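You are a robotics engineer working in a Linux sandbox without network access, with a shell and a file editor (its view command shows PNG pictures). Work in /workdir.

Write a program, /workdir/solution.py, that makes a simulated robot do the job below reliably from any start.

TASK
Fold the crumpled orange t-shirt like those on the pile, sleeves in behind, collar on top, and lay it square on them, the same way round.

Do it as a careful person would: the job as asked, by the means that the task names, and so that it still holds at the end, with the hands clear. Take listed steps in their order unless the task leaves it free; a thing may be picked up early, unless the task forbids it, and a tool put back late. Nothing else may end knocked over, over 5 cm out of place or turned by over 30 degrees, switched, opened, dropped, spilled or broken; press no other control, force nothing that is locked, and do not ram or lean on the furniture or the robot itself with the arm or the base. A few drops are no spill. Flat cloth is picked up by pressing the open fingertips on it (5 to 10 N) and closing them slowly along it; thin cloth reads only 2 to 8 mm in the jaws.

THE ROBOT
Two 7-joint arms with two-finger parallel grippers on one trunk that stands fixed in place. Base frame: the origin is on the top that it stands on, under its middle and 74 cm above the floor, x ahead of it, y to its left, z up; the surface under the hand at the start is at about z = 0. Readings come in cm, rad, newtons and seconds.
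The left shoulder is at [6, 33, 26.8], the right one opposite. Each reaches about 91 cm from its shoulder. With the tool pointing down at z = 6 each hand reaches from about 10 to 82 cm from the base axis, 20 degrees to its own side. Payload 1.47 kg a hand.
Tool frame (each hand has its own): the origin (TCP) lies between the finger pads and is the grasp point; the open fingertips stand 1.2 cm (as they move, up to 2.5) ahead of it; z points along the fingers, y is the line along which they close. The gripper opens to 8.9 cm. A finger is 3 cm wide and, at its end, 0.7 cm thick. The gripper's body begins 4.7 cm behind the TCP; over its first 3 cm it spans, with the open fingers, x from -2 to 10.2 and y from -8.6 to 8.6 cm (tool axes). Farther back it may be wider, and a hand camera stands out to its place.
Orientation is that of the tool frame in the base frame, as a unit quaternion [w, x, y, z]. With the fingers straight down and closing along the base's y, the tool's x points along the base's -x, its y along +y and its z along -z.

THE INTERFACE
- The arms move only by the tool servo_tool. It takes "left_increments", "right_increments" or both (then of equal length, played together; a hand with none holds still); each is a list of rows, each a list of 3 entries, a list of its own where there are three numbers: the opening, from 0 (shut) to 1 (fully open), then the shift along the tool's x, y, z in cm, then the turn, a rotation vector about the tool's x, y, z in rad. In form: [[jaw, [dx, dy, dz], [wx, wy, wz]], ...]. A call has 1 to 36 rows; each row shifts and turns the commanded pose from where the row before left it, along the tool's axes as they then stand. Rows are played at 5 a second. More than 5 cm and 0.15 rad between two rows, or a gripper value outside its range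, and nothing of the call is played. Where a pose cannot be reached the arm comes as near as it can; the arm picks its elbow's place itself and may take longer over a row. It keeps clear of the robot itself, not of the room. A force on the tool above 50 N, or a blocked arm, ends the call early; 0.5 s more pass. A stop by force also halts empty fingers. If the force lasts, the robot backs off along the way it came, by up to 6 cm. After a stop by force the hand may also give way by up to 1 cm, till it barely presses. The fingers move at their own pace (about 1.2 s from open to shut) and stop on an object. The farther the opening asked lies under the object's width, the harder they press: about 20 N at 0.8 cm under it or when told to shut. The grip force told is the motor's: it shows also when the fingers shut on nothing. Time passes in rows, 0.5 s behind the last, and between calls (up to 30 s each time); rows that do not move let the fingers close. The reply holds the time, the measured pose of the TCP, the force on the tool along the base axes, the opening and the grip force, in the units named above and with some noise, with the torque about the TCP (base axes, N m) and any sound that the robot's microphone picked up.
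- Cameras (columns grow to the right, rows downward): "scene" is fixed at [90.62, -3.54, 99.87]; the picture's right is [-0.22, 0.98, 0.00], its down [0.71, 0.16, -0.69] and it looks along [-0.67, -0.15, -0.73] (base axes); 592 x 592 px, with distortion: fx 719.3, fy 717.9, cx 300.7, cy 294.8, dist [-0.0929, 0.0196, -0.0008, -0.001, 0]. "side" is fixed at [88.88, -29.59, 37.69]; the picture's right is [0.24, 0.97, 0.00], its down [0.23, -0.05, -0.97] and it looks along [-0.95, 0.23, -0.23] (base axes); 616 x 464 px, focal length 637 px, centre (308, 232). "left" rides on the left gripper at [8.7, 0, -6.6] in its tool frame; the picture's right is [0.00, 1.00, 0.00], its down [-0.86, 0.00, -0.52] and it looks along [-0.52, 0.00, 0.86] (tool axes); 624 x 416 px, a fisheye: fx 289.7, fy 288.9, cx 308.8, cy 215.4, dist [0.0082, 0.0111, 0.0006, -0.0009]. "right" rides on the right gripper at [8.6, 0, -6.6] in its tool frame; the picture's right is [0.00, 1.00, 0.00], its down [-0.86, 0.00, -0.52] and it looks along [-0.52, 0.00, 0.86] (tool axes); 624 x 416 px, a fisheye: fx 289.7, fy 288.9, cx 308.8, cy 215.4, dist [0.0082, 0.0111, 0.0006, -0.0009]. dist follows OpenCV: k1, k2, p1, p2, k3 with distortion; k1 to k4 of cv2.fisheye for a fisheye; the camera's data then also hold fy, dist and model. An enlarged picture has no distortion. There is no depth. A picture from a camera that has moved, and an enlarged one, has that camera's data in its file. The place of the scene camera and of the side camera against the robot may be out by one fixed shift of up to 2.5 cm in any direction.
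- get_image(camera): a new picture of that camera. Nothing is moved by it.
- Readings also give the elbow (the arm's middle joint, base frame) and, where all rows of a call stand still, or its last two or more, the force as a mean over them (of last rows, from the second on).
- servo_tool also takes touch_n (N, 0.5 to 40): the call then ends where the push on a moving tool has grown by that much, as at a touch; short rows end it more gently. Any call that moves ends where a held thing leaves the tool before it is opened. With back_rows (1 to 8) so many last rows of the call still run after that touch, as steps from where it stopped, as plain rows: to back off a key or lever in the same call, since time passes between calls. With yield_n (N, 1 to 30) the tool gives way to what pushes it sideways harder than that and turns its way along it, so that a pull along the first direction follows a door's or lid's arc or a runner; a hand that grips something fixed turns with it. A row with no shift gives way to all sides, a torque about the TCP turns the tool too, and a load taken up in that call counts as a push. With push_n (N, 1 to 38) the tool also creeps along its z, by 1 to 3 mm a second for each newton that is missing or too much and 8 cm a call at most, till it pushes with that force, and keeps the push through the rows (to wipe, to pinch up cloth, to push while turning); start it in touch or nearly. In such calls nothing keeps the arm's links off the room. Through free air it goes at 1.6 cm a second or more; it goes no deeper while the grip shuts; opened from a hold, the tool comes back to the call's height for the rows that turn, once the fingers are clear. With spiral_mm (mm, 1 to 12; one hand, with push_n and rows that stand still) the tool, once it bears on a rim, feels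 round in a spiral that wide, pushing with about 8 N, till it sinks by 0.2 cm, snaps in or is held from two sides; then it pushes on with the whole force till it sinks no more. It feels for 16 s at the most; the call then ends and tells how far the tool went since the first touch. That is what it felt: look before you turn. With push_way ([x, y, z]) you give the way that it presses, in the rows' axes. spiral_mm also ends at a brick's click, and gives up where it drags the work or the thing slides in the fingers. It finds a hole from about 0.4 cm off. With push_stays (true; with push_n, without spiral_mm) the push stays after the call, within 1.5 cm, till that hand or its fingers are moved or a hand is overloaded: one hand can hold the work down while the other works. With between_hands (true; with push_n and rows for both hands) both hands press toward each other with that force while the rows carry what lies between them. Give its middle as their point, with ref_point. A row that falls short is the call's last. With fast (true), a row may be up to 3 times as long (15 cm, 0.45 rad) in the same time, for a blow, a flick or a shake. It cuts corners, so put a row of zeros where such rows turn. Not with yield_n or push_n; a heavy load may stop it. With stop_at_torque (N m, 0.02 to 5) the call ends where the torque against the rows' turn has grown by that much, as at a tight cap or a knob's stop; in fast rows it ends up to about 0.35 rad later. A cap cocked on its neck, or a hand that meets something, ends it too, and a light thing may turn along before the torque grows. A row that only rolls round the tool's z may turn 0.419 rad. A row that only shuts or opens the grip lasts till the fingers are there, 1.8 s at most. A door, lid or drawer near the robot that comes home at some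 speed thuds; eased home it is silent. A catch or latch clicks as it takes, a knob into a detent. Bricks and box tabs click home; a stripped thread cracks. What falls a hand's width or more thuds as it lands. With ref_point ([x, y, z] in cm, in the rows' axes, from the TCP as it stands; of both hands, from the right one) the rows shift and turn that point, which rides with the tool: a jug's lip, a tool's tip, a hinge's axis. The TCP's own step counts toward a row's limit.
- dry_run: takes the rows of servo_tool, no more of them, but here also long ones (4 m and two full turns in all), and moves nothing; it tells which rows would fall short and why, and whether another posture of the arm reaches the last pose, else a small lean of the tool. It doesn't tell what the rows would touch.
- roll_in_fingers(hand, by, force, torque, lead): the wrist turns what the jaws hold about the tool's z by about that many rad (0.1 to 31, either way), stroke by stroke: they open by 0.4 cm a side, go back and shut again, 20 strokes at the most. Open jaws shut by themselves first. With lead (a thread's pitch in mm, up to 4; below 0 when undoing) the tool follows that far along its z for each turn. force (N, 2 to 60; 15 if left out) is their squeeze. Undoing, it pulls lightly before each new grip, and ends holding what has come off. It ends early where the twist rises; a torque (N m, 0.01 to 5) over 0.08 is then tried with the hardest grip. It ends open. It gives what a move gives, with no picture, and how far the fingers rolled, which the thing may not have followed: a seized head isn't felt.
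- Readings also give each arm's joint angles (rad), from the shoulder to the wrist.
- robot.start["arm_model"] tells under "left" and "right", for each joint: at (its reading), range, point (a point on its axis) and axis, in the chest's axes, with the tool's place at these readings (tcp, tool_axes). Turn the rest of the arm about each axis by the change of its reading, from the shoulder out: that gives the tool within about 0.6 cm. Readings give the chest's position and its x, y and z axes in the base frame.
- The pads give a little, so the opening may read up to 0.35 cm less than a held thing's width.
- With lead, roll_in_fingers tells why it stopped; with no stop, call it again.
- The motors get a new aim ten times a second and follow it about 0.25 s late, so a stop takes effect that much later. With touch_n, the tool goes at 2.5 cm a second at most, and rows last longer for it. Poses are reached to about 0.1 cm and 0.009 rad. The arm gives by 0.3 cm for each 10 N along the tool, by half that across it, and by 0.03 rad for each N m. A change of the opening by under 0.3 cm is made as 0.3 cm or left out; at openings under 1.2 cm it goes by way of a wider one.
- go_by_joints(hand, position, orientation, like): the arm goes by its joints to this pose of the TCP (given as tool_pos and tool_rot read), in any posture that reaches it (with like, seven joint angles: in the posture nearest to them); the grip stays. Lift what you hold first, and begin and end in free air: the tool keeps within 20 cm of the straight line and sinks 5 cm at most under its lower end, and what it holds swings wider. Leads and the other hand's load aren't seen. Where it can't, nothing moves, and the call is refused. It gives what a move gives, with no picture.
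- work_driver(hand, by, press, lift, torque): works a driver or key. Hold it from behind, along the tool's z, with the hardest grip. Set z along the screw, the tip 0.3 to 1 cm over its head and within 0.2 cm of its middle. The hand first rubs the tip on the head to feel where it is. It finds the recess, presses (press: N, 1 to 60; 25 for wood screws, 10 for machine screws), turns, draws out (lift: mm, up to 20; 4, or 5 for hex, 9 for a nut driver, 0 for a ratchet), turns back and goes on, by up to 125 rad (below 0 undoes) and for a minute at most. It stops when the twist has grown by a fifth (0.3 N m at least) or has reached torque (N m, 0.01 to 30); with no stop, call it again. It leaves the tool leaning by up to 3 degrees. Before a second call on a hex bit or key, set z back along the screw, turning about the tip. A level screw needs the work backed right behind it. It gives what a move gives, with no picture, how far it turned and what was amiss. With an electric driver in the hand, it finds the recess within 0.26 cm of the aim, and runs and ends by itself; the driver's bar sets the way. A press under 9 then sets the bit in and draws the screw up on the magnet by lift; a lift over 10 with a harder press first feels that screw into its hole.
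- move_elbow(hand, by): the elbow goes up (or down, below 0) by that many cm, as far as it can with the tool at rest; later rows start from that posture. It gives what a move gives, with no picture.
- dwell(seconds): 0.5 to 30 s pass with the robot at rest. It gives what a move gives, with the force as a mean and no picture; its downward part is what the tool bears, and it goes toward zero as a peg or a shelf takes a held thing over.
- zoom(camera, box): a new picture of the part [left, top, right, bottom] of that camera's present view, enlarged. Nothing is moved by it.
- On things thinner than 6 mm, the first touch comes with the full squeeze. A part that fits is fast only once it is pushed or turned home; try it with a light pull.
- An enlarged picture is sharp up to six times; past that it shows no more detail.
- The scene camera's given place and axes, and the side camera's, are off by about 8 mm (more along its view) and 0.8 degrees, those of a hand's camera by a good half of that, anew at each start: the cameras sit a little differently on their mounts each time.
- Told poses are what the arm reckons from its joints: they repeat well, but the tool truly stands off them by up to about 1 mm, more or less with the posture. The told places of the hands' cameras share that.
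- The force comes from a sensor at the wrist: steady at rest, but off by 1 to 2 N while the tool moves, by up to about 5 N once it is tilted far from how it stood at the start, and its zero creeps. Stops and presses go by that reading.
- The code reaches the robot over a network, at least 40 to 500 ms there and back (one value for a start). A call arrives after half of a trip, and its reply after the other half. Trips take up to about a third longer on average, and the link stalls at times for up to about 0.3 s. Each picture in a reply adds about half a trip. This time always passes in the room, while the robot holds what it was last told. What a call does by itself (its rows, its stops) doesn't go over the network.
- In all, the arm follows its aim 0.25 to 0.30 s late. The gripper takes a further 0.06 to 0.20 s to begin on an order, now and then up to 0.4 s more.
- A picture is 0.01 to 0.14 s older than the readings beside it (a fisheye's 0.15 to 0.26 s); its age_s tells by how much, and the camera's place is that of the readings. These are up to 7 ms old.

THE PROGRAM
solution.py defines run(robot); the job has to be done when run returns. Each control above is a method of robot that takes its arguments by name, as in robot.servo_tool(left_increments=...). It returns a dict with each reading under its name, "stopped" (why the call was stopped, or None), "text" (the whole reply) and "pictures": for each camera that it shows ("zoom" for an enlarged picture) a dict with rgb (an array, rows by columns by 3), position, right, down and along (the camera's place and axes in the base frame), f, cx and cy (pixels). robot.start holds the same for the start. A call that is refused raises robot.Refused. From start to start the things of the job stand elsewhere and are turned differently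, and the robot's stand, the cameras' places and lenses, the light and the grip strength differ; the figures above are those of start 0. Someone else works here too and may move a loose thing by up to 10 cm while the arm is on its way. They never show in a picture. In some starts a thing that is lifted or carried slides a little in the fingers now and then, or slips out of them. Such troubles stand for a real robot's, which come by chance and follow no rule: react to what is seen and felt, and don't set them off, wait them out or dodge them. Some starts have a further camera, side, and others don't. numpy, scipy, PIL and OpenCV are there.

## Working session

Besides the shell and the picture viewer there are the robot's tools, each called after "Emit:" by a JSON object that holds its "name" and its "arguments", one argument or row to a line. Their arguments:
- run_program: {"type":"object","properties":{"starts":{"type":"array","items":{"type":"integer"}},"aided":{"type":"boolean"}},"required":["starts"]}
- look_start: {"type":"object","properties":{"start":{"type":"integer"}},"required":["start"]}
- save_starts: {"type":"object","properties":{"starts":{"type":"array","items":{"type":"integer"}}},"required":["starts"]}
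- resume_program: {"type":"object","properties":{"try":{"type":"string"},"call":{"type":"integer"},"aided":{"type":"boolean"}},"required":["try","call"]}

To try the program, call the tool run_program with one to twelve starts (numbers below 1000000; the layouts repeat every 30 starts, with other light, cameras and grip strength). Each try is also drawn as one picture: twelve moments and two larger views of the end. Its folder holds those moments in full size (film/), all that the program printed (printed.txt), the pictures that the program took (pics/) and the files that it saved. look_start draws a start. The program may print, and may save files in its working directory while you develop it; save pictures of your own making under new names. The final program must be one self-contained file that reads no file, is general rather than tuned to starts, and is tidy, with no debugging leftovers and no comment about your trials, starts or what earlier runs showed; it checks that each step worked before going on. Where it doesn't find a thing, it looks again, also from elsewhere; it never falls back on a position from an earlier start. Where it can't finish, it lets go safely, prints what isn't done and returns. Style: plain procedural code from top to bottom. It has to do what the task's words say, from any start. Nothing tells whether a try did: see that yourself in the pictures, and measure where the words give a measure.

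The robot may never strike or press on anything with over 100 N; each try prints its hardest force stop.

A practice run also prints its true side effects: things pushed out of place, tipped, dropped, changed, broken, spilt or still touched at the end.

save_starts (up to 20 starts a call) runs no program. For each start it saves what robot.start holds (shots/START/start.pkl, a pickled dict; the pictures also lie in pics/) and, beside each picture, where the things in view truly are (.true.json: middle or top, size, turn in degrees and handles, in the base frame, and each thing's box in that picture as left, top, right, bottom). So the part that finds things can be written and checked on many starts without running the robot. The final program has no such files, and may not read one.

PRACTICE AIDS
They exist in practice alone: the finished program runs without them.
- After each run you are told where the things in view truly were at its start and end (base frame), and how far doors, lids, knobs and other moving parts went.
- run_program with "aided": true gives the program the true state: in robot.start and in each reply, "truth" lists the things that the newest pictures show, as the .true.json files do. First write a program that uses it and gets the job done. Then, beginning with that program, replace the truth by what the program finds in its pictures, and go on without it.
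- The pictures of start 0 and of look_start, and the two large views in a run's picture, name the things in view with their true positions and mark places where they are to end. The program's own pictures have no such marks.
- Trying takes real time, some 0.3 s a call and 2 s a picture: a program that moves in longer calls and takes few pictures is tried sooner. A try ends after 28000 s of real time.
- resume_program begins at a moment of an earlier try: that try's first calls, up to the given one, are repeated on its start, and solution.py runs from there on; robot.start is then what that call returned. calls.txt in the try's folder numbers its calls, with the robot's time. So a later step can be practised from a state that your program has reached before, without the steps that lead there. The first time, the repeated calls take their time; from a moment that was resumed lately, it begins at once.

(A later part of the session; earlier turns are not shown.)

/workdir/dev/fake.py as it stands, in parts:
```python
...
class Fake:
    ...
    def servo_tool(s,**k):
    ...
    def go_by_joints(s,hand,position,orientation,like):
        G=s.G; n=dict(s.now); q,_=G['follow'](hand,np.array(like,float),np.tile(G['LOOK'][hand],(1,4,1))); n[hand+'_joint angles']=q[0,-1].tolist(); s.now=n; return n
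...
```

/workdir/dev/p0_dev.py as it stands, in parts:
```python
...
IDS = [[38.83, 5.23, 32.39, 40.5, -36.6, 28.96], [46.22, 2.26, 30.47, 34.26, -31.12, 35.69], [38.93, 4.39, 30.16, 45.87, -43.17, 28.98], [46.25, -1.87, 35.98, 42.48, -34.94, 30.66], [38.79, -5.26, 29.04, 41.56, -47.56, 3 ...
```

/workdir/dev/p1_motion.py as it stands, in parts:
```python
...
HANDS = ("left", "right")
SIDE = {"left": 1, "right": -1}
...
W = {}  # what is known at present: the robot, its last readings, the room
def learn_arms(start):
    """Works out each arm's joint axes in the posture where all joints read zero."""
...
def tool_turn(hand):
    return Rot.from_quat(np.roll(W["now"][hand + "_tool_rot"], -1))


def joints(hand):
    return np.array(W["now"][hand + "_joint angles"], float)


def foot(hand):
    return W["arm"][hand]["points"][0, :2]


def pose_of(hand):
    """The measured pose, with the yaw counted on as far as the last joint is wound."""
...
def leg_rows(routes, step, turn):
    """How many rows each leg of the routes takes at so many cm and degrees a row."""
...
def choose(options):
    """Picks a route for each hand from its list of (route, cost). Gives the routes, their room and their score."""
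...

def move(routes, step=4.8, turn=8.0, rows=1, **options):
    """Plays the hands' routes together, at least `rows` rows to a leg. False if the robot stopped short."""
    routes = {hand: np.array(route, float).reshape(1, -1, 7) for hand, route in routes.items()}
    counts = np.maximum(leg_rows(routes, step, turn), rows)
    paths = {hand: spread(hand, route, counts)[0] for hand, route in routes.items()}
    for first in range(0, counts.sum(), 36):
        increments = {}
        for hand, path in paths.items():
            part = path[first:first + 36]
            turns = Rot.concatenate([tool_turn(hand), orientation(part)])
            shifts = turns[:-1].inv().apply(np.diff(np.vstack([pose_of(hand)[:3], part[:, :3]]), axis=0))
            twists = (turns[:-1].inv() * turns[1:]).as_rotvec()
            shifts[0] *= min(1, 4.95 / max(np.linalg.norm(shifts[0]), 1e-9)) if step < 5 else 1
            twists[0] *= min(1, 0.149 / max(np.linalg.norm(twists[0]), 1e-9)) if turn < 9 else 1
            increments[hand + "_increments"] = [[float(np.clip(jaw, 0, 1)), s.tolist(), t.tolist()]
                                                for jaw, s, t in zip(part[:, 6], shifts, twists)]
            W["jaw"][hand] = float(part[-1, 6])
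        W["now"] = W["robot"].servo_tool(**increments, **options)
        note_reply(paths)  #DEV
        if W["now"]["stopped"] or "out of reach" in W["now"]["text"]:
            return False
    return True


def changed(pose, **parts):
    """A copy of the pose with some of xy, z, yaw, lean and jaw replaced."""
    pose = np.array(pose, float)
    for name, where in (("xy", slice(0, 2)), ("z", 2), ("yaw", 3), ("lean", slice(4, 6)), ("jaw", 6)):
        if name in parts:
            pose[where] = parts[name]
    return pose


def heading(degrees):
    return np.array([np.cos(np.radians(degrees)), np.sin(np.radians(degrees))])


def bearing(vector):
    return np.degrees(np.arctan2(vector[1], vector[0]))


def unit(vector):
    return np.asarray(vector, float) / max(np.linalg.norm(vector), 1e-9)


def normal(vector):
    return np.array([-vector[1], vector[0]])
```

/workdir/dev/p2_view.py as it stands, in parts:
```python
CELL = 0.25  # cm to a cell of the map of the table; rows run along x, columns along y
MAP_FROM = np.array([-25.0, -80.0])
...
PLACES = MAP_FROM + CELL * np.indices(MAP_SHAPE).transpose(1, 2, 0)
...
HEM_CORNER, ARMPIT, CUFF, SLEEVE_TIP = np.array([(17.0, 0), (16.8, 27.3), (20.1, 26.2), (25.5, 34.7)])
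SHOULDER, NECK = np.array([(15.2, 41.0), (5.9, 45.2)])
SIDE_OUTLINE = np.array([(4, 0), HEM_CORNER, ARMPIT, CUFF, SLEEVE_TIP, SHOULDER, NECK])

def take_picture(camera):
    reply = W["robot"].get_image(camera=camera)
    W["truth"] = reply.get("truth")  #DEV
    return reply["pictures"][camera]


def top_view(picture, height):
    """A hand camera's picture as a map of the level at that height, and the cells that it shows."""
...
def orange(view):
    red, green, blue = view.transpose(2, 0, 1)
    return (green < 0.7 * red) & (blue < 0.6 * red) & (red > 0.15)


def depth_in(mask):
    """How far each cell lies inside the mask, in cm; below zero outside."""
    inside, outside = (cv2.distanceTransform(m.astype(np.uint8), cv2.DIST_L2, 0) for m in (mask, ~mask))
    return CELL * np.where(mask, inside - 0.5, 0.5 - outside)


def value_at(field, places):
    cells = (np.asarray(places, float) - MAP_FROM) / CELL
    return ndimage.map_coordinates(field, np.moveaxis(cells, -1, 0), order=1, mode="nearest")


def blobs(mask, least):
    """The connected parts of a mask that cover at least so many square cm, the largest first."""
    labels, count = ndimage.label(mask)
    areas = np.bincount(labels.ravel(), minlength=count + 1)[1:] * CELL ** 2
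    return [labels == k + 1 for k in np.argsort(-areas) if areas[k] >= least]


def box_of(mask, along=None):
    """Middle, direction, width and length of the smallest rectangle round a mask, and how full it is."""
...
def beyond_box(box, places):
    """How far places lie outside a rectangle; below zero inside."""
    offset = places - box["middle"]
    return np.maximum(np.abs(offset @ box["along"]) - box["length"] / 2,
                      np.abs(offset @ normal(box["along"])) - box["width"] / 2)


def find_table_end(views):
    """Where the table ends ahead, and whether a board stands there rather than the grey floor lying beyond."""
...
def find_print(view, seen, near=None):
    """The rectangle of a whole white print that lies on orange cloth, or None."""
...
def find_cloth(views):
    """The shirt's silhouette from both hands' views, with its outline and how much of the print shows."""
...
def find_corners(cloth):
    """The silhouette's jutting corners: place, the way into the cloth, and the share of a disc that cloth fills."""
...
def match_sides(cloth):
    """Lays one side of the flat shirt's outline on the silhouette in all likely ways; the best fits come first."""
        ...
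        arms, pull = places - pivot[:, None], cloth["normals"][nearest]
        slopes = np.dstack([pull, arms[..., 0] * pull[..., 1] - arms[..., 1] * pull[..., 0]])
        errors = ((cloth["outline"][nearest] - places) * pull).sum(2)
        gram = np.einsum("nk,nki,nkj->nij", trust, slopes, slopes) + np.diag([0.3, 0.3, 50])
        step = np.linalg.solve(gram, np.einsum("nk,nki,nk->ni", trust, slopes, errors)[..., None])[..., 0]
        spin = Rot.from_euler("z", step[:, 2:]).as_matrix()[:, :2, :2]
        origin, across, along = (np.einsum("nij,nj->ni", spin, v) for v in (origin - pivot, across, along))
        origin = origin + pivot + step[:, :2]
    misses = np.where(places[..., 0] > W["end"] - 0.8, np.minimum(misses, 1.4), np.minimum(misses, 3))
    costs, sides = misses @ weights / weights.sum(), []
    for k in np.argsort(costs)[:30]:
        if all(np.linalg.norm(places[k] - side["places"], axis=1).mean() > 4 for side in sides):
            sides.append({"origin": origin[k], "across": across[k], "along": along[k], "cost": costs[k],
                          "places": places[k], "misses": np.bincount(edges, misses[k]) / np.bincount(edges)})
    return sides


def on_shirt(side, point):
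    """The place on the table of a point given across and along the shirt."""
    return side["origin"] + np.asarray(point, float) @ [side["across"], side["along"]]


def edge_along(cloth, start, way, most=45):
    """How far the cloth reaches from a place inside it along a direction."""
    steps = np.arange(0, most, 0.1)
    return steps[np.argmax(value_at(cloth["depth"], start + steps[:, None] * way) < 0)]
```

View /workdir/dev/a.png

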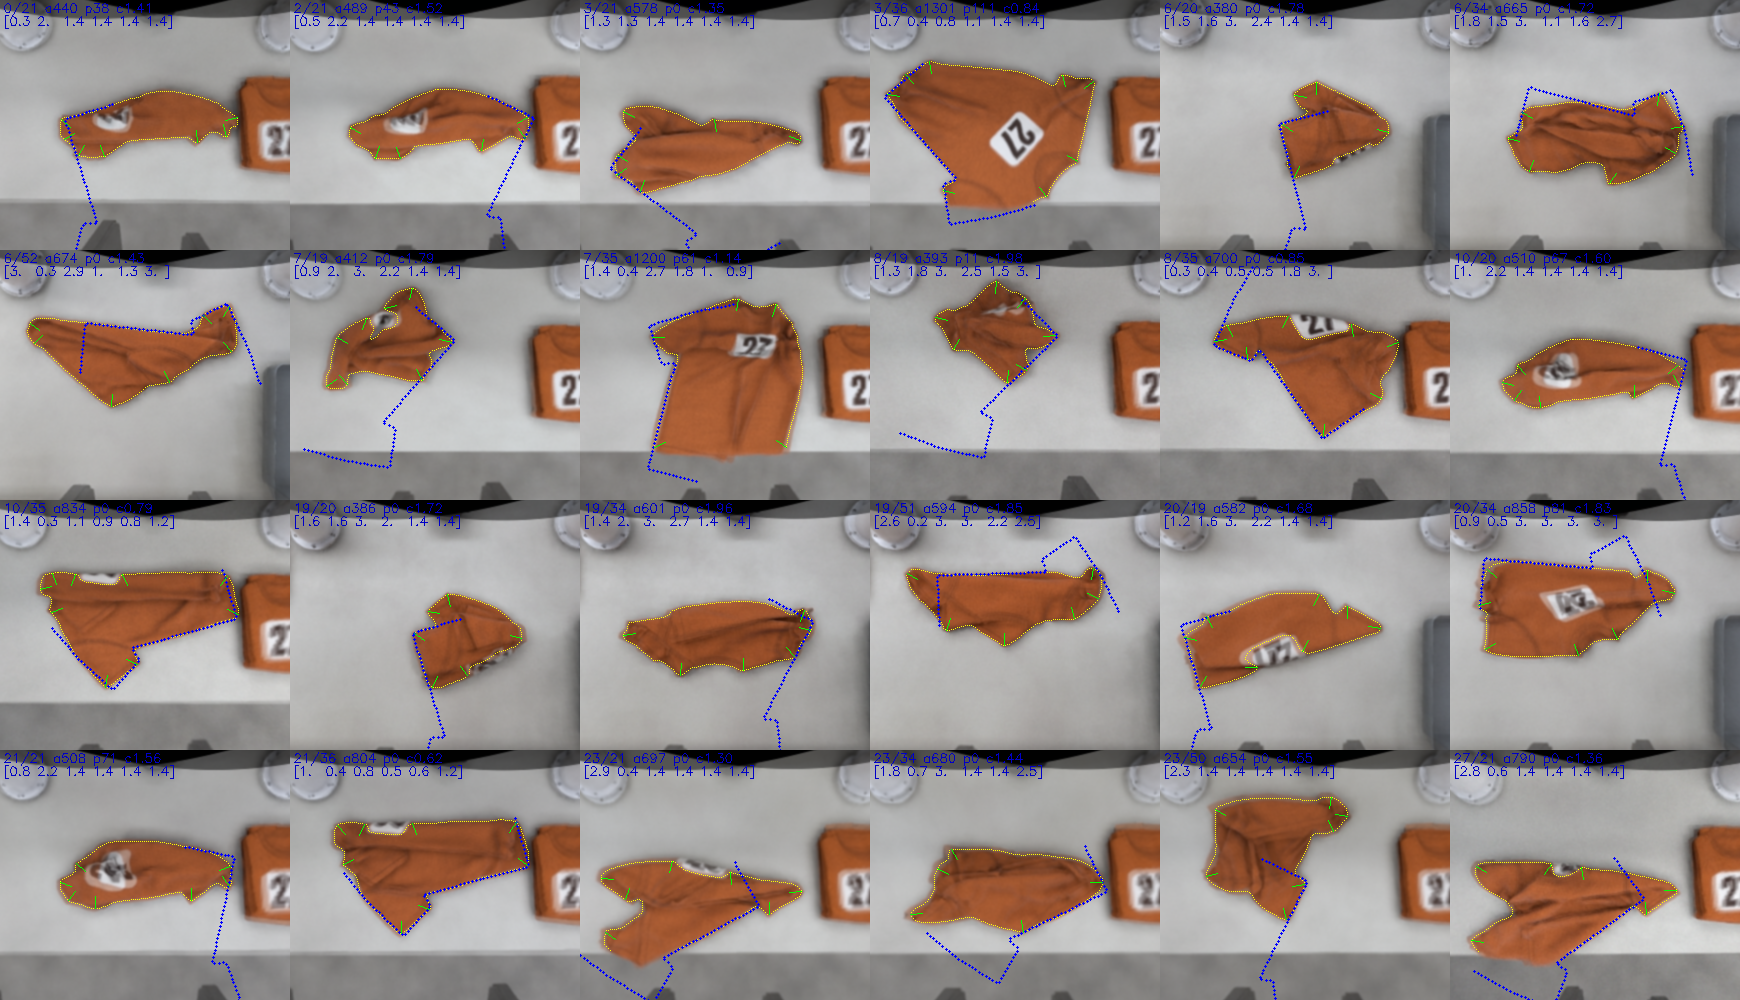

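```bash
cd /workdir; python3 - <<'E'
s=open('dev/p1_motion.py').read()
a=s.index("def move(routes"); b=s.index("def changed(")
s=s[:a]+'''def move(routes, step=4.8, turn=8.0, rows=1, **options):
    """Plays the hands' routes together, at least `rows` rows to a leg. False if the robot stopped short.

    Where cloth slips out of a hand, that is noted and the routes are played to their end."""
    routes = {hand: np.array(route, float).reshape(1, -1, 7) for hand, route in routes.items()}
    counts = np.maximum(leg_rows(routes, step, turn), rows)
    paths = {hand: spread(hand, route, counts)[0] for hand, route in routes.items()}
    longest = 3 if options.get("fast") else 1
    done = 0
    while done < counts.sum():
        parts, increments = {hand: path[done:done + 36] for hand, path in paths.items()}, {}
        for hand, part in parts.items():
            turns = Rot.concatenate([tool_turn(hand), orientation(part)])
            shifts = turns[:-1].inv().apply(np.diff(np.vstack([pose_of(hand)[:3], part[:, :3]]), axis=0))
            twists = (turns[:-1].inv() * turns[1:]).as_rotvec()
            shifts[0] *= min(1, 4.95 * longest / max(np.linalg.norm(shifts[0]), 1e-9))
            twists[0] *= min(1, 0.149 * longest / max(np.linalg.norm(twists[0]), 1e-9))
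            increments[hand + "_increments"] = [[float(np.clip(jaw, 0, 1)), s.tolist(), t.tolist()]
                                                for jaw, s, t in zip(part[:, 6], shifts, twists)]
        W["now"] = W["robot"].servo_tool(**increments, **options)
        why = W["now"]["stopped"]
        off = sum(np.linalg.norm(part[:, :3] - pose_of(hand)[:3], axis=1) for hand, part in parts.items())
        last = int(np.argmin(off)) if why else len(off) - 1
        W["jaw"].update({hand: float(part[last, 6]) for hand, part in parts.items()})
        note_reply(paths)  #DEV
        if why and "left the tool" in why:
            W["slipped"] = True
        elif why or (off[last] > 2.5 and "push_n" not in options):
            return False
        done += last + 1
    return True


'''+s[b:]
open('dev/p1_motion.py','w').write(s)
s=open('dev/p2_view.py').read()
s=s.replace('np.minimum(misses, 1.4), np.minimum(misses, 3))','np.minimum(misses, 2), np.minimum(misses, 3))')
s=s.replace('''def edge_along(cloth, start, way, most=45):
    """How far the cloth reaches from a place inside it along a direction."""
    steps = np.arange(0, most, 0.1)
    return steps[np.argmax(value_at(cloth["depth"], start + steps[:, None] * way) < 0)]
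''','''def edge_along(depth, start, way):
    """How far a silhouette reaches from a place inside it along a direction."""
    steps = np.arange(0, 60, 0.1)
    return steps[np.argmax(value_at(depth, start + steps[:, None] * way) < 0)]


def measure_pile(pictures, near):
    """The pile's rectangle, with `along` toward the collar, its top and its print, from two pictures; or None."""
    marks = [find_print(*top_view(picture, 3), near) for picture in pictures]
    if None in marks:
        return None
    rays = [(picture["position"][:2] - mark["middle"]) / (picture["position"][2] - 3)
            for picture, mark in zip(pictures, marks)]
    rise = (marks[0]["middle"] - marks[1]["middle"]) @ (rays[1] - rays[0]) / np.sum((rays[1] - rays[0]) ** 2)
    mark = (marks[0]["middle"] + marks[1]["middle"] + rise * (rays[0] + rays[1])) / 2
    solid = np.all([ndimage.binary_fill_holes(orange(top_view(picture, 3 + rise)[0])) for picture in pictures], 0)
    ways = [heading(bearing(marks[0]["along"]) + turn) for turn in (0, 90, 180, 270)]
    reaches = np.array([edge_along(depth_in(solid), mark, way) for way in ways])
    misfits = [np.minimum(np.abs(np.roll(reaches, -k) - PRINT_MARGINS), 4).sum() for k in range(4)]
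    along = ways[int(np.argmin(misfits))]
    rough = {"middle": mark + 5.2 * along, "along": along, "width": FOLDED[0], "length": FOLDED[1]}
    parts = blobs(solid & (beyond_box(rough, PLACES) < 4), 300)
    if min(misfits) > 9 or not parts:
        return None
    return dict(box_of(parts[0], along), top=3 + rise, mark=mark, rough=rough)
''')
s=s.replace("SIDE_OUTLINE = np","""FOLDED = (21.5, 24.4)  # about the width and length of a folded shirt
PRINT_MARGINS = (16.5, 10.8, 7, 10.8)  # from the middle of its print to the collar, a side, the fold and a side
SIDE_OUTLINE = np""")
open('dev/p2_view.py','w').write(s)
E
cat > dev/p3_hands.py <<'E'


LOOK = {"left": np.array([37, 15, 46, 0, 16, 0, 1.0]), "right": np.array([37, -15, 46, 360, 16, 0, 1.0])}
PARK = {"left": np.array([36, 42, 36, 20, 0, 0, 1.0]), "right": np.array([36, -42, 36, 340, 0, 0, 1.0])}
LOOK_POSTURE = [0.45, -0.1, 0, 1.45, 0.1, 2.0, -2.66]
FULL_OPENING = 8.9
FINGERTIPS = 2.45  # cm ahead of the TCP with the jaws half shut or more
LEAN_CHANGES = np.mgrid[-50:51:5, -50:51:5].reshape(2, -1).T


def upward(leans):
    """The direction from the fingertips to the wrist."""
    angles = np.radians(np.linalg.norm(leans, axis=-1, keepdims=True))
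    return np.concatenate([np.radians(leans) * np.sinc(angles / np.pi), np.cos(angles)], -1)


def at_tips(tips, yaw, lean, jaw):
    """The pose that puts the fingertips at a place."""
    return np.r_[np.asarray(tips, float) + FINGERTIPS * upward(np.asarray(lean, float)), yaw, lean, jaw]


def easy_lean(hand, tips, lean):
    """The lean nearest to the wanted one that keeps the wrist within reach and off foot, mast and board."""
    leans = np.asarray(lean, float) + LEAN_CHANGES
    wrists = tips + 28.5 * upward(leans)
    reach = wrists - W["arm"][hand]["points"][0]
    strains = [24.5 - np.hypot(reach[:, 0], reach[:, 1]), np.linalg.norm(reach, axis=1) - 67,
               13 - np.hypot(wrists[:, 0] + 3, wrists[:, 1]), wrists[:, 0] + 10 - W["walls"][1],
               np.linalg.norm(leans, axis=1) - 55]
    return leans[np.argmin(np.linalg.norm(LEAN_CHANGES, axis=1) + 20 * np.maximum(strains, 0).sum(0))]


def raised(pose, by):
    return changed(pose, z=pose[2] + by)


def grip_at(edge, inward, opening, height=0.0):
    """A pinch across an edge: the outer finger comes down just inside it, the inner one stays put in closing."""
    return {"start": edge + (P["margin"] + opening / 2) * inward, "end": edge + (P["margin"] + opening) * inward,
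            "way": inward, "opening": opening, "height": height}


def grip_round(place, way, opening):
    """A pinch that closes evenly on a place."""
    return {"start": place, "end": place, "way": way, "opening": opening, "height": 0.3}


def grip_routes(hand, grip, stations):
    """Ways to come down on a grip and take it through stations [x, y, z of the fingertips, turn, lean x, lean y]."""
    stations = np.array(stations, float)
    leans = [easy_lean(hand, station[:3], station[4:]) for station in stations]
    jaw, options = grip["opening"] / FULL_OPENING, []
    for yaw in (bearing(grip["way"]) - 90) % 180 + np.array([-180, 0, 180, 360]):
        if abs(yaw - bearing(grip["start"] - foot(hand)) - 180) > 200:
            continue
        carried = [at_tips(s[:3], yaw + s[3], lean, 0) for s, lean in zip(stations, leans)]
        for tilt in (0, 12, -12, 24, -24):
            lean, z = tilt * heading(yaw), grip["height"] + 0.8 + 1.5 * np.sin(np.radians(abs(tilt)))
            down, shut = at_tips(np.r_[grip["start"], z], yaw, lean, jaw), at_tips(np.r_[grip["end"], z], yaw, lean, 0)
            over = raised(down, 9)
            between = (pose_of(hand) + over) / 2
            for via in (between, changed(between, xy=(36, 22 * SIDE[hand]), z=34, yaw=yaw, lean=0)):
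                options.append(([via, over, down, shut] + carried, (tilt / 20) ** 2 + 0.1 * (via is not between)))
    return options


def plan(grips, stations, cost=0.0):
    """The best routes for the hands that have a grip; a hand with none keeps out of the way."""
    count = 4 + len(next(iter(stations.values())))
    options = {hand: grip_routes(hand, grips[hand], stations[hand]) if hand in grips
               else [([PARK[hand]] * count, 0.1), ([pose_of(hand)] * count, 0)] for hand in HANDS}
    routes, room, score = choose(options)
    log("  plan %s room %.1f score %.1f" % (list(grips), room, score - cost), W["explain"])  #DEV
    return {"routes": routes, "hands": list(grips), "room": room, "score": score - cost}


def best_plan(plans):
    plans = [each for each in plans if each["room"] > 0]
    return max(plans, key=lambda each: each["score"]) if plans else None


def holding(hand):
    return W["jaw"][hand] < 0.05 and W["now"][hand + "_finger_gap"] > 0.13


def pinch(chosen):
    """Presses the open fingertips on the cloth and closes them along it. True if all the hands have cloth."""
    routes, hands = chosen["routes"], chosen["hands"]
    W["slipped"] = False
    if not move({hand: routes[hand][:2] for hand in HANDS}, step=9, turn=16, fast=True):
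        return False
    if not move({hand: [raised(routes[hand][2], 1.5), routes[hand][2]] for hand in hands}, step=4):
        return False
    move({hand: pose_of(hand) for hand in hands}, rows=3, push_n=7)
    closing = {}
    for hand in hands:
        down, shut = pose_of(hand), routes[hand][3]
        shares = np.linspace(0, 1 - 1.4 / FULL_OPENING / routes[hand][2][6], P["closing"] + 1)[1:]
        shift = np.r_[(shut - routes[hand][2])[:2], 0, 0, 0, 0, -down[6]]
        closing[hand] = [down + share * shift + [0.01 * k, 0, 0, 0, 0, 0, 0]
                         for k, share in enumerate(np.r_[shares, 1, 1, 1], 1)]
    move(closing, push_n=7)
    return all(holding(hand) for hand in hands)


def carry(chosen, first, last=None, **pace):
    """Takes the cloth through some of the plan's stations."""
    return move({hand: chosen["routes"][hand][4:][first:last] for hand in chosen["hands"]}, **pace)


def let_go(hands, wipe=(0, 0)):
    """Opens the jaws and lifts them off the cloth, stroking the edge flat along `wipe` on the way."""
    routes = {}
    for hand in hands:
        here = changed(pose_of(hand), jaw=max(W["jaw"][hand], P["release"]))
        routes[hand] = [here + np.r_[share * np.asarray(wipe), rise, 0, 0, 0, 0]
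                        for share, rise in ((0, 0.1), (0, 0.2), (0.2, 0.4), (0.6, 0.7), (1, 1.5), (1.2, 4), (1.2, 8))]
    move(routes)


def go_look():
    """Brings both hands to where their cameras overlook the table."""
    for _ in range(3):
        options = {}
        for hand in HANDS:
            here, goal, side = pose_of(hand), LOOK[hand], SIDE[hand]
            middle = (here + goal) / 2
            firsts = [here, changed(here, z=max(here[2], 20)), changed(here, xy=(36, 20 * side), z=26, lean=0),
                      changed(here, xy=(32, 45 * side), z=28, lean=0)]
            seconds = [middle, changed(middle, xy=(36, 20 * side), z=34), changed(goal, xy=(36, 35 * side), z=32)]
            options[hand] = [([a, b, goal], 0.1 * (i + j)) for i, a in enumerate(firsts) for j, b in enumerate(seconds)]
        routes, room, _ = choose(options)
        log("  back %.1f" % room, W["explain"])  #DEV
        if move(routes, step=9, turn=18, fast=True):
            break
    for hand in HANDS:
        if abs(joints(hand)[2]) > 0.25 or np.linalg.norm(pose_of(hand) - LOOK[hand]) > 6:
            turn = np.roll(orientation(LOOK[hand]).as_quat()[0], 1)
            try:
                W["now"] = W["robot"].go_by_joints(hand=hand, position=LOOK[hand][:3].tolist(),
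                                                   orientation=turn.tolist(), like=LOOK_POSTURE)
            except W["robot"].Refused:
                pass


def look():
    go_look()
    return [top_view(take_picture(hand), 0.5) for hand in HANDS]


def look_at_pile(near):
    """Takes two pictures from above a place and measures the pile there; None if there is none."""
    hand, other = HANDS if near[1] > 0 else HANDS[::-1]
    options = []
    for yaw in range(-90, 451, 30):
        way = heading(yaw)
        for sign in (1, -1):
            a, b = (np.r_[near + 6.5 * way + k * sign * normal(way), 40, yaw, 16 * way, 1] for k in (6, -6))
            options.append(([changed((pose_of(hand) + a) / 2, xy=(36, near[1] * 0.8)), a, b],
                            abs(yaw - pose_of(hand)[3]) / 200))
    routes, room, _ = choose({hand: options, other: [([pose_of(other)] * 3, 0), ([PARK[other]] * 3, 0.1)]})
    log("  pile look %.1f" % room, W["explain"], routes[hand][1].round())  #DEV
    pictures = []
    for legs in (slice(0, 2), slice(2, 3)):
        if room < 0 or not move({each: routes[each][legs] for each in HANDS}, step=9, turn=18, fast=True):
            return None
        W["now"] = W["robot"].dwell(seconds=0.5)
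        pictures.append(take_picture(hand))
    pile = measure_pile(pictures, near)
    log("pile", pile)  #DEV
    keep("pile", show(top_view(pictures[0], pile["top"] if pile else 4)[0], near))  #DEV
    return pile
E
cat > dev/p4_steps.py <<'E'


def begin(robot):
    """Notes the robot's state and turns the hands toward the table, well back from anything ahead."""
    W.update(robot=robot, now=robot.start, walls=[-17, 200], things=np.array([[200, 0, 0, 1.0]]), held=[], turns=0)
    W["jaw"] = {hand: min(1.0, robot.start[hand + "_finger_gap"] / FULL_OPENING) for hand in HANDS}
    learn_arms(robot.start)
    move({"left": changed(pose_of("left"), xy=(36, 16), z=36, jaw=1),
          "right": changed(pose_of("right"), xy=(36, min(-22, pose_of("right")[1])), z=36, jaw=1)}, step=9, fast=True)
    move({hand: changed(pose_of(hand), yaw=LOOK[hand][3]) for hand in HANDS}, step=14, turn=24, fast=True)


def note_pile(pile):
    """Keeps the pile in mind, as an obstacle and as a bound of the room for folding."""
    W["pile"] = pile
    W["things"] = np.array([np.r_[pile["middle"] + a * pile["along"] + b * normal(pile["along"]), 0, pile["top"]]
                            for a in (-8, 0, 8) for b in (-7, 0, 7)])
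    side = pile["middle"][1] - np.sign(pile["middle"][1]) * (max(FOLDED) / 2 + 0.3)
    W["span"] = (-28.0, min(28.0, side)) if side > 0 else (max(-28.0, side), 28.0)


def survey():
    """Finds the end of the table and the pile. False if there is no pile to be seen."""
    views = look()
    W["end"], W["board"] = find_table_end(views)
    W["walls"] = [-200, W["end"]] if W["board"] else [-17, 200]
    log("end", W["end"], W["board"])  #DEV
    cloth = np.any([orange(view) & seen for view, seen in views], 0) & (PLACES[..., 0] < W["end"] - 1)
    places = sorted((PLACES[part].mean(0) for part in blobs(cloth, 40)), key=lambda place: -abs(place[1]))
    for place in places + [np.array(spot, float) for spot in ((30, 38), (30, -38), (5, -58), (5, 58))]:
        pile = look_at_pile(place)
        if pile and np.linalg.norm(pile["middle"] - place) > 9:
            pile = look_at_pile(pile["middle"])
        if pile:
            note_pile(dict(pile, **pile["rough"]))
            return True
        go_look()
    return False


def shift_into_span(a, b):
    """The shift along y that brings a stretch from a to b into the room for folding, as far as it fits."""
    under, over = max(W["span"][0] - min(a, b), 0), max(max(a, b) - W["span"][1], 0)
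    return -over if W["pile"]["middle"][1] > 0 and over else under or -over


def hanging_line():
    """How far ahead the shirt is hung before it is laid toward the robot."""
    return min(W["end"] - 4, 58) if W["board"] else min(W["end"] + 6, 58)


def on_table(place):
    return place[0] < W["end"] - (3.0 if W["board"] else 1.5)


def lift_station(grip, turn):
    """Takes the cloth off the table, toward the middle of the room."""
    return [*(grip["end"] + 4 * unit(np.array([36, grip["end"][1]]) - grip["end"])), 13, 0.1 * turn, 0, 0]


def turn_to_y(left, right):
    """The turn that brings the line between two grips parallel to the robot's front."""
    return (90 - bearing(left - right) + 180) % 360 - 180


def draw_out(cloth, corners):
    """Lifts the shirt by one corner so that it hangs free, and lays it out lengthwise."""
    plans = []
    ranked = sorted(corners, key=lambda c: 25 * c[2] - np.linalg.norm(c[0] - cloth["middle"]))
    spots = [(tip + 3.2 * inward, inward) for tip, inward, _ in ranked[:4]] + [(cloth["middle"], np.array([1.0, 0]))]
    for rank, (place, inward) in enumerate(spots):
        for hand in HANDS:
            x, low, high = min(W["end"] - 15, 38), W["span"][0] - 6, W["span"][1] - 3
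            start, end = (low, high) if hand == "right" else (high, low)
            for way in (inward, normal(inward)):
                grip = grip_round(place, way, 5)
                turn = 0
                stations = [lift_station(grip, turn), [x, start, 57, turn, 0, 0],
                            [x - 1, 0.45 * start + 0.55 * end, 28, turn, 0, 0], [x - 2, end, 2, turn, 0, 0]]
                plans.append(plan({hand: grip}, {hand: stations}, 2.0 * rank + 0.3 * (way is not inward)))
        if best_plan(plans) and best_plan(plans)["score"] > 1 - 2 * rank:
            break
    chosen = best_plan(plans)
    if chosen:
        if pinch(chosen):
            carry(chosen, 0)
        W["held"] = [pose_of(hand)[:2] for hand in chosen["hands"]]
        let_go(chosen["hands"])
    return chosen is not None


def stretch():
    """Draws the hands apart until the cloth between them is taut. Gives their distance along y."""
    width = pose_of("left")[1] - pose_of("right")[1]
    step = np.array([0, (54 - width) / 2, 0, 0, 0, 0, 0])
    move({hand: pose_of(hand) + SIDE[hand] * step for hand in HANDS}, step=0.5, touch_n=2.5)
    log("stretched", pose_of("left")[1] - pose_of("right")[1], truth_now())  #DEV
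    return pose_of("left")[1] - pose_of("right")[1]


def plain_lay(width, turn):
    """Stations that lay cloth down, from where it hangs between level hands toward the robot."""
    top, end, shift = hanging_line(), 17.0, shift_into_span(-width / 2 - 3, width / 2 + 3)
    return {hand: [[top, y, 47, turn, -20, 0], [top - 0.5 * (top - end), y, 27, turn, 0, 0], [end, y, 2, turn, 15, 0]]
            for hand, y in ((hand, shift + SIDE[hand] * width / 2) for hand in HANDS)}


def follow_stations(stations, yaws):
    """Routes through stations for hands that hold cloth already; the turns count from the given yaws."""
    return {hand: [at_tips(s[:3], yaws[hand] + s[3], easy_lean(hand, np.array(s[:3]), s[4:]), 0) for s in each]
            for hand, each in stations.items()}


def lay_plainly(width):
    width -= 1.2
    move(follow_stations(plain_lay(width, 0), {hand: pose_of(hand)[3] for hand in HANDS}))
    W["held"] = [pose_of(hand)[:2] for hand in HANDS]
    let_go(HANDS)


def hang_by_corners(corners):
    """Hangs the shirt by two far corners, pulls it taut and lays it down. False if no pair can be taken."""
    pairs = []
    for i, (a, a_inward, a_share) in enumerate(corners):
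        for b, b_inward, b_share in corners[:i]:
            again = sum(any(np.linalg.norm(tip - old) < 8 for old in W["held"]) for tip in (a, b))
            worth = np.linalg.norm(a - b) - 40 * (a_share + b_share) - 30 * (again == 2)
            if np.linalg.norm(a - b) > 20:
                pairs.append((worth, a + 3 * a_inward, b + 3 * b_inward))
    for _, a, b in sorted(pairs, key=lambda pair: -pair[0])[:5]:
        plans = []
        for left, right in ((a, b), (b, a)):
            turn, way = turn_to_y(left, right), normal(unit(left - right))
            if abs(turn) < 125:
                grips = {"left": grip_round(left, way, 5), "right": grip_round(right, way, 5)}
                lay = plain_lay(np.linalg.norm(a - b) - 3, turn)
                plans.append(plan(grips, with_lift(grips, lay, turn)))
        chosen = best_plan(plans)
        if chosen:
            if pinch(chosen) and carry(chosen, 0, 3):
                lay_plainly(np.linalg.norm(a - b) if W["slipped"] else stretch())
            else:
                let_go(HANDS)
            return True
    return False


def with_lift(grips, stations, turn):
    """Puts the way up, on which the hands turn about their common middle, before a list of stations."""
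    ends = np.array([grips[hand]["end"] for hand in HANDS])
    tops = np.array([stations[hand][0][:3] for hand in HANDS])
    lifted = {hand: [] for hand in HANDS}
    for share, turned, height in ((0.12, 0.08, 0.25), (0.55, 0.55, 0.65)):
        middle = ends.mean(0) + share * (tops.mean(0)[:2] - ends.mean(0))
        reach = (1 - turned) * np.linalg.norm(ends[0] - ends[1]) + turned * (tops[0, 1] - tops[1, 1])
        arm = 0.48 * reach * heading(bearing(ends[0] - ends[1]) + turned * turn)
        for k, hand in enumerate(HANDS):
            lifted[hand].append([*(middle + SIDE[hand] * arm), height * tops[k, 2], turned * turn, 0, 0])
    return {hand: lifted[hand] + stations[hand] for hand in HANDS}


def side_grips(cloth, side):
    """Pinches at the sleeve's tip and at the hem's corner of a side that lies open, or None."""
    across, along, outline = side["across"], side["along"], cloth["outline"]
    tips = []
    for point, way in ((SLEEVE_TIP, unit(across + 0.3 * along)), (HEM_CORNER, unit(across - along))):
        near = outline[np.linalg.norm(outline - on_shirt(side, point), axis=1) < 5]
        if not len(near):
            return None
        tips.append(near[np.argmax(near @ way)])
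    inside = [tips[0] - 4 * across - 0.8 * along, tips[1] - 3 * across + 1.9 * along]
    if min(value_at(cloth["depth"], np.array(inside))) < 0.3:
        return None
    edges = [place + min(edge_along(cloth["depth"], place, across), 5) * across for place in inside]
    if not all(on_table(edge - across) for edge in edges):
        return None
    return [grip_at(edges[0], -across, P["sleeve"]), grip_at(edges[1], -across, P["hem"])]


def fold_stations(line, reach, y, turn):
    """Stations that bring an edge, which lies `reach` short of a fold line across x, over to the other side."""
    return [[line - 0.1 * reach, y, 1.2 + 0.8 * reach, turn, P["lean"], 0],
            [line + 0.65 * reach, y, 1.2 + 0.5 * reach, turn, P["lean"], 0],
            [line + reach - P["bend"], y, P["drop"], turn, P["lean"], 0]]


def side_lay(sleeve_hand, turn):
    """Stations that lay the shirt down from one side toward the robot and fold that side over. And their cost."""
    sign, top = SIDE[sleeve_hand], hanging_line()
    middle = min(top - 1, W["end"] - 1.5, 54) - SLEEVE_TIP[0]
    shift = shift_into_span(-17.6 * sign, 27.6 * sign)
    outs = SLEEVE_TIP[0] - 0.5 - P["margin"] - P["sleeve"], HEM_CORNER[0] - P["margin"] - P["hem"]
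    gap, line = outs[0] - outs[1], middle - FOLDED[0] / 2
    sleeve_y, hem_y = shift + 15.8 * sign, shift - 15.8 * sign
    near = middle - outs[0] + P["slack"], middle - outs[1] + 0.7
    sleeve = [[top, sleeve_y, 51, turn, -20, 0], [0.45 * top + 0.55 * near[0], sleeve_y, 31, turn, 0, 0],
              [near[0], sleeve_y, 9, turn, 30, 0]]
    hem = [[top, hem_y, 51 - gap, turn, -20, 0], [sleeve[1][0] + 0.4 * gap, hem_y, 31 - 0.9 * gap, turn, 0, 0],
           [near[1], hem_y, 3.5, turn, 30, 0]]
    other = HANDS[sleeve_hand == "left"]
    return {sleeve_hand: sleeve + fold_stations(line, outs[0] - FOLDED[0] / 2, sleeve_y, turn),
            other: hem + fold_stations(line, outs[1] - FOLDED[0] / 2, hem_y, turn)}, 0.1 * abs(shift)


def hang_by_side(cloth, side):
    """Hangs the shirt by an open side, lays it flat and folds that side in. False if the side can't be taken."""
    both = side_grips(cloth, side)
    if both is None:
        return False
    plans = []
    for sleeve_hand, hem_hand in (HANDS, HANDS[::-1]):
        turn = turn_to_y(SIDE[sleeve_hand] * side["along"], 0)
        if abs(turn) < 125:
            grips = {sleeve_hand: both[0], hem_hand: both[1]}
            lay, cost = side_lay(sleeve_hand, turn)
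            plans.append(plan(grips, with_lift(grips, lay, turn), cost))
    chosen = best_plan(plans)
    if chosen is None:
        return False
    if pinch(chosen) and carry(chosen, 0, 3):
        width = stretch() if side["cost"] > 0.6 and not W["slipped"] else 33
        if not 30 < width < 39:
            lay_plainly(width)
            return True
        log("hanging", truth_now())  #DEV
        if carry(chosen, 2, 5):
            log("near", truth_now())  #DEV
            carry(chosen, 5, step=3)
    W["held"] = []
    let_go(HANDS, (P["wipe"], 0))
    return True


def near_fold(cloth, side):
    """Where the first fold runs, across the shirt at hem and collar, if the shirt is ready for the second; or None."""
    alongs = np.arange(3.0, 40.0, 2)
    across = np.array([-edge_along(cloth["depth"], on_shirt(side, (0, v)), -side["across"]) for v in alongs])
    line = np.polyfit(alongs, across, 1)
    ends, bent = np.polyval(line, [0, NECK[1]]), np.abs(np.polyval(line, alongs) - across).max()
    lengths = [edge_along(cloth["depth"], on_shirt(side, (u, 20)), sign * side["along"])
               for u in (-7, 0, 7) for sign in (-1, 1)]
    wanted = np.array([20, NECK[1] - 20.5, 20, NECK[1] - 22, 20, NECK[1] - 20.5])
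    log("near fold", ends.round(1), round(bent, 1), (lengths - wanted).round(1), across.round(1).tolist())  #DEV
    flat = side["cost"] < P["flat"] and np.abs(lengths - wanted).max() < 2.5 * P["lax"]
    straight = bent < 1.3 * P["lax"] and np.abs(ends + FOLDED[0] / 2).max() < 2.8 * P["lax"]
    return ends if flat and straight and cloth["print"] < 6 else None


def fold_over(grips, line, way):
    """Stations that take each grip in an arc over a fold line, given by a place on it and the way across it."""
    stations = {}
    for hand, grip in grips.items():
        reach = (line - grip["end"]) @ way
        arc = [(0.25, 0.55), (0.9, 0.8), (1.6, 0.55)]
        stations[hand] = [[*(grip["end"] + ahead * reach * way), 1.2 + up * reach, 0, *(ahead / 2 * P["lean"] * way)]
                          for ahead, up in arc]
        stations[hand].append([*(grip["end"] + (2 * reach - P["bend"]) * way), P["drop"], 0, *(P["lean"] * way)])
    return stations


def fold(first, second, line, way):
    """Folds the cloth over a line with a hand on each of two grips. False if the hands can't get there."""
    plans = []
    for hands in (HANDS, HANDS[::-1]):
        grips = dict(zip(hands, (first, second)))
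        stations = fold_over(grips, line, way)
        apart = unit(first["end"] - second["end"])
        for spreads in ((0, 0),) if np.linalg.norm(first["end"] - second["end"]) > 25 else ((0, -25), (25, 0)):
            leaning = {hand: np.array(stations[hand]) + np.r_[0, 0, 0, 0, spread * apart]
                       for hand, spread in zip(hands, spreads)}
            plans.append(plan(grips, leaning))
    chosen = best_plan(plans)
    if chosen is None:
        return False
    if pinch(chosen):
        carry(chosen, 0, step=3)
    let_go(HANDS, P["wipe"] * way)
    return True


def fold_second_side(cloth, side, ends):
    both = side_grips(cloth, side)
    width = np.clip(-2 * ends[1], FOLDED[0] - 0.8, FOLDED[0] + 1)
    a, b = on_shirt(side, (ends[0] + width - 1.2, 0)), on_shirt(side, (ends[1] + width, NECK[1]))
    way = normal(unit(b - a))
    return both is not None and fold(*both, a, -np.sign(way @ side["across"]) * way)


def fold_in_half(cloth, strip):
    along, across = strip["along"], normal(strip["along"])
    inside = strip["middle"] - (strip["length"] / 2 - 4) * along
    grips = []
    for sign in (1, -1):
        place = inside + sign * (edge_along(cloth["depth"], inside, sign * across) - 2.0) * across
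        grips.append(grip_at(place - edge_along(cloth["depth"], place, -along) * along, along, P["half"], 0.3))
    return fold(*grips, strip["middle"] + (strip["length"] / 2 - FOLDED[1]) * along, along)


def put_on_pile(cloth, packet):
    """Lifts the folded shirt by its fold and lays it on the pile, collar half up. False if it can't be taken."""
    pile, along = W["pile"], packet["along"]
    edge = packet["middle"] - edge_along(cloth["depth"], packet["middle"], -along) * along
    grip = grip_at(edge, along, P["packet"], 0.6)
    free = packet["length"] - P["margin"] - P["packet"]
    collar, back = pile["middle"] + packet["length"] / 2 * pile["along"], -pile["along"]
    plans = []
    for hand in HANDS:
        least = (bearing(back) - bearing(along) + 180) % 360 - 180
        for turn in (least, least - 360 * np.sign(least)):
            high = pile["top"] + free + 3.5
            hang = grip["end"] + 0.75 * free * along
            via = np.array([34, (hang[1] + collar[1]) / 2])
            stations = [[*(grip["end"] + 0.2 * free * along), 0.55 * free, 0, 0, 0], [*hang, high, 0, 0, 0],
                        [*via, high, 0.6 * turn, 0, 0], [*(collar - P["over"] * back), high, turn, *(10 * back)]]
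            stations += [[*(collar + ahead * free * back), pile["top"] + 1.5 + up * free, turn, *(lean * back)]
                         for ahead, up, lean in ((0.15, 0.85, 20), (0.62, 0.45, 35), (1, 0, P["lay lean"]))]
            plans.append(plan({hand: grip}, {hand: stations}))
    chosen = best_plan(plans)
    if chosen is None:
        return False
    if pinch(chosen) and carry(chosen, 0, 4, step=4):
        W["now"] = W["robot"].dwell(seconds=0.6)
        log("over pile", truth_now())  #DEV
        carry(chosen, 4, step=2.5)
    let_go(chosen["hands"], P["wipe"] * back)
    return True


def fits(box, width, length):
    return abs(box["width"] - width) < 2.2 * P["lax"] and abs(box["length"] - length) < 2.2 * P["lax"] and box["fill"] > 0.85


def run(robot):
    dev_setup(robot)  #DEV
    begin(robot)
    if not survey():
        print("Not done: the pile of folded shirts was not found.")
        return
    stage, along = "open", None
    for _ in range(P["steps"]):
        views = look()
        cloth = find_cloth(views)
        if cloth is None:
            continue
        box, side = box_of(cloth["mask"], along), match_sides(cloth)[0]
        dev_look(views, cloth, side, box, stage)  #DEV
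        if stage == "halved" and fits(box, *FOLDED):
            pile = look_at_pile(W["pile"]["middle"])
            if pile:
                note_pile(pile)
            go_look()
            put_on_pile(cloth, box)
            go_look()
            look_at_pile(W["pile"]["middle"])
            go_look()
            return
        if stage == "sides" and fits(box, FOLDED[0], NECK[1]) and fold_in_half(cloth, box):
            stage = "halved"
            continue
        if stage != "open":  #DEV
            return  #DEV
        stage, ends = "open", near_fold(cloth, side)
        if ends is not None and fold_second_side(cloth, side, ends):
            stage, along = "sides", side["along"]
            continue
        if side["cost"] < 1.25 and hang_by_side(cloth, side):
            continue
        corners = [corner for corner in find_corners(cloth) if on_table(corner[0] + 2 * corner[1])]
        if box["length"] < 34 or not hang_by_corners(corners):
            draw_out(cloth, corners)
    go_look()
E
cat > dev/p0_dev.py.new <<'E'
import time as _time
_T0 = _time.time()
P = {"margin": 0.5, "closing": 3, "release": 0.45, "sleeve": 4.2, "hem": 3.4, "half": 4.0, "packet": 4.4, "lean": 25, "bend": 0.3, "drop": 1.8,
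     "slack": 3.0, "wipe": 2.5, "flat": 0.8, "lax": 1.4, "over": 1.0, "lay lean": 45, "steps": 9}
VARIANTS = {}
def log(*a):
    with open("log.txt", "a") as f:
        print("[%5.1f %4.0f]" % (W["now"]["time"], _time.time() - _T0), *a, file=f)
def note_reply(paths=None):
    n = W["now"]
    log("   ", *["%s %s g%.2f F%s" % (h[0], np.round(pose_of(h)[:6], 1).tolist(), n[h + "_finger_gap"], n[h + "_ft_force"]) for h in (paths or HANDS)])
    for l in n["text"].split("\n"):
        if "reach" in l or "stopp" in l or "sound" in l or "heard" in l:
            log("    !!", l[:150])
def truth():
    for t in W.get("truth") or []:
        if t["name"] == "orange t-shirt":
            return {k: t.get(k) for k in ("own_corners", "neck", "top_z", "lies_open", "centre")}
def truth_now():
    if not W["robot"].start.get("truth") or not P.get("peek", 1):
        return ""
    take_picture("scene")
    return truth()
def keep(name, image):
    W["kept"] = W.get("kept", 0) + 1
    cv2.imwrite("v%02d_%s.png" % (W["kept"], name), image[:, :, ::-1] if image.ndim == 3 else image)
def show(view, near=None):
    im = np.ascontiguousarray((np.clip(view, 0, 1.3) * 190).astype(np.uint8))
    if near is None:
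        return im
    r, c = ((near - MAP_FROM) / CELL).astype(int) + 100
    return cv2.resize(np.pad(im, ((100, 100), (100, 100), (0, 0)))[r - 80:r + 80, c - 80:c + 80], (250, 250), interpolation=cv2.INTER_CUBIC)
def dev_look(views, cloth, side, box, stage):
    im = show((views[0][0] + views[1][0]) / 2)
    for p in side["places"][::2]:
        cv2.circle(im, tuple(int(round(v)) for v in ((p - MAP_FROM) / CELL)[::-1]), 1, (0, 0, 255), -1)
    im = im[100:350, 175:465].copy()
    cv2.putText(im, "c%.2f p%d %.1fx%.1f f%.2f" % (side["cost"], cloth["print"], box["width"], box["length"], box["fill"]), (3, 244), 0, 0.45, (0, 0, 200), 1)
    keep(stage, im)
    log("LOOK", W["kept"], stage, "area %d print %d cost %.2f" % (cloth["area"], cloth["print"], side["cost"]), side["misses"].round(1), {k: np.round(v, 2).tolist() for k, v in box.items()}, truth())
def dev_setup(robot):
    p = np.array(robot.start["left_tool_pos"] + robot.start["right_tool_pos"])
    W["sid"] = int(np.argmin(np.linalg.norm(np.array(IDS) - p, axis=1)))
    P.update(VARIANTS.get(W["sid"], {}))
E
grep '^IDS' dev/p0_dev.py >> dev/p0_dev.py.new; mv dev/p0_dev.py.new dev/p0_dev.py
cat > dev/build.sh <<'E'
cd /workdir; cat dev/p1_motion.py dev/p0_dev.py dev/variants.py dev/p2_view.py dev/p3_hands.py dev/p4_steps.py > solution.py; python3 -m py_compile solution.py && rm -rf __pycache__
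E
echo "" > dev/variants.py; sh dev/build.sh
```

```text
(no output)
```

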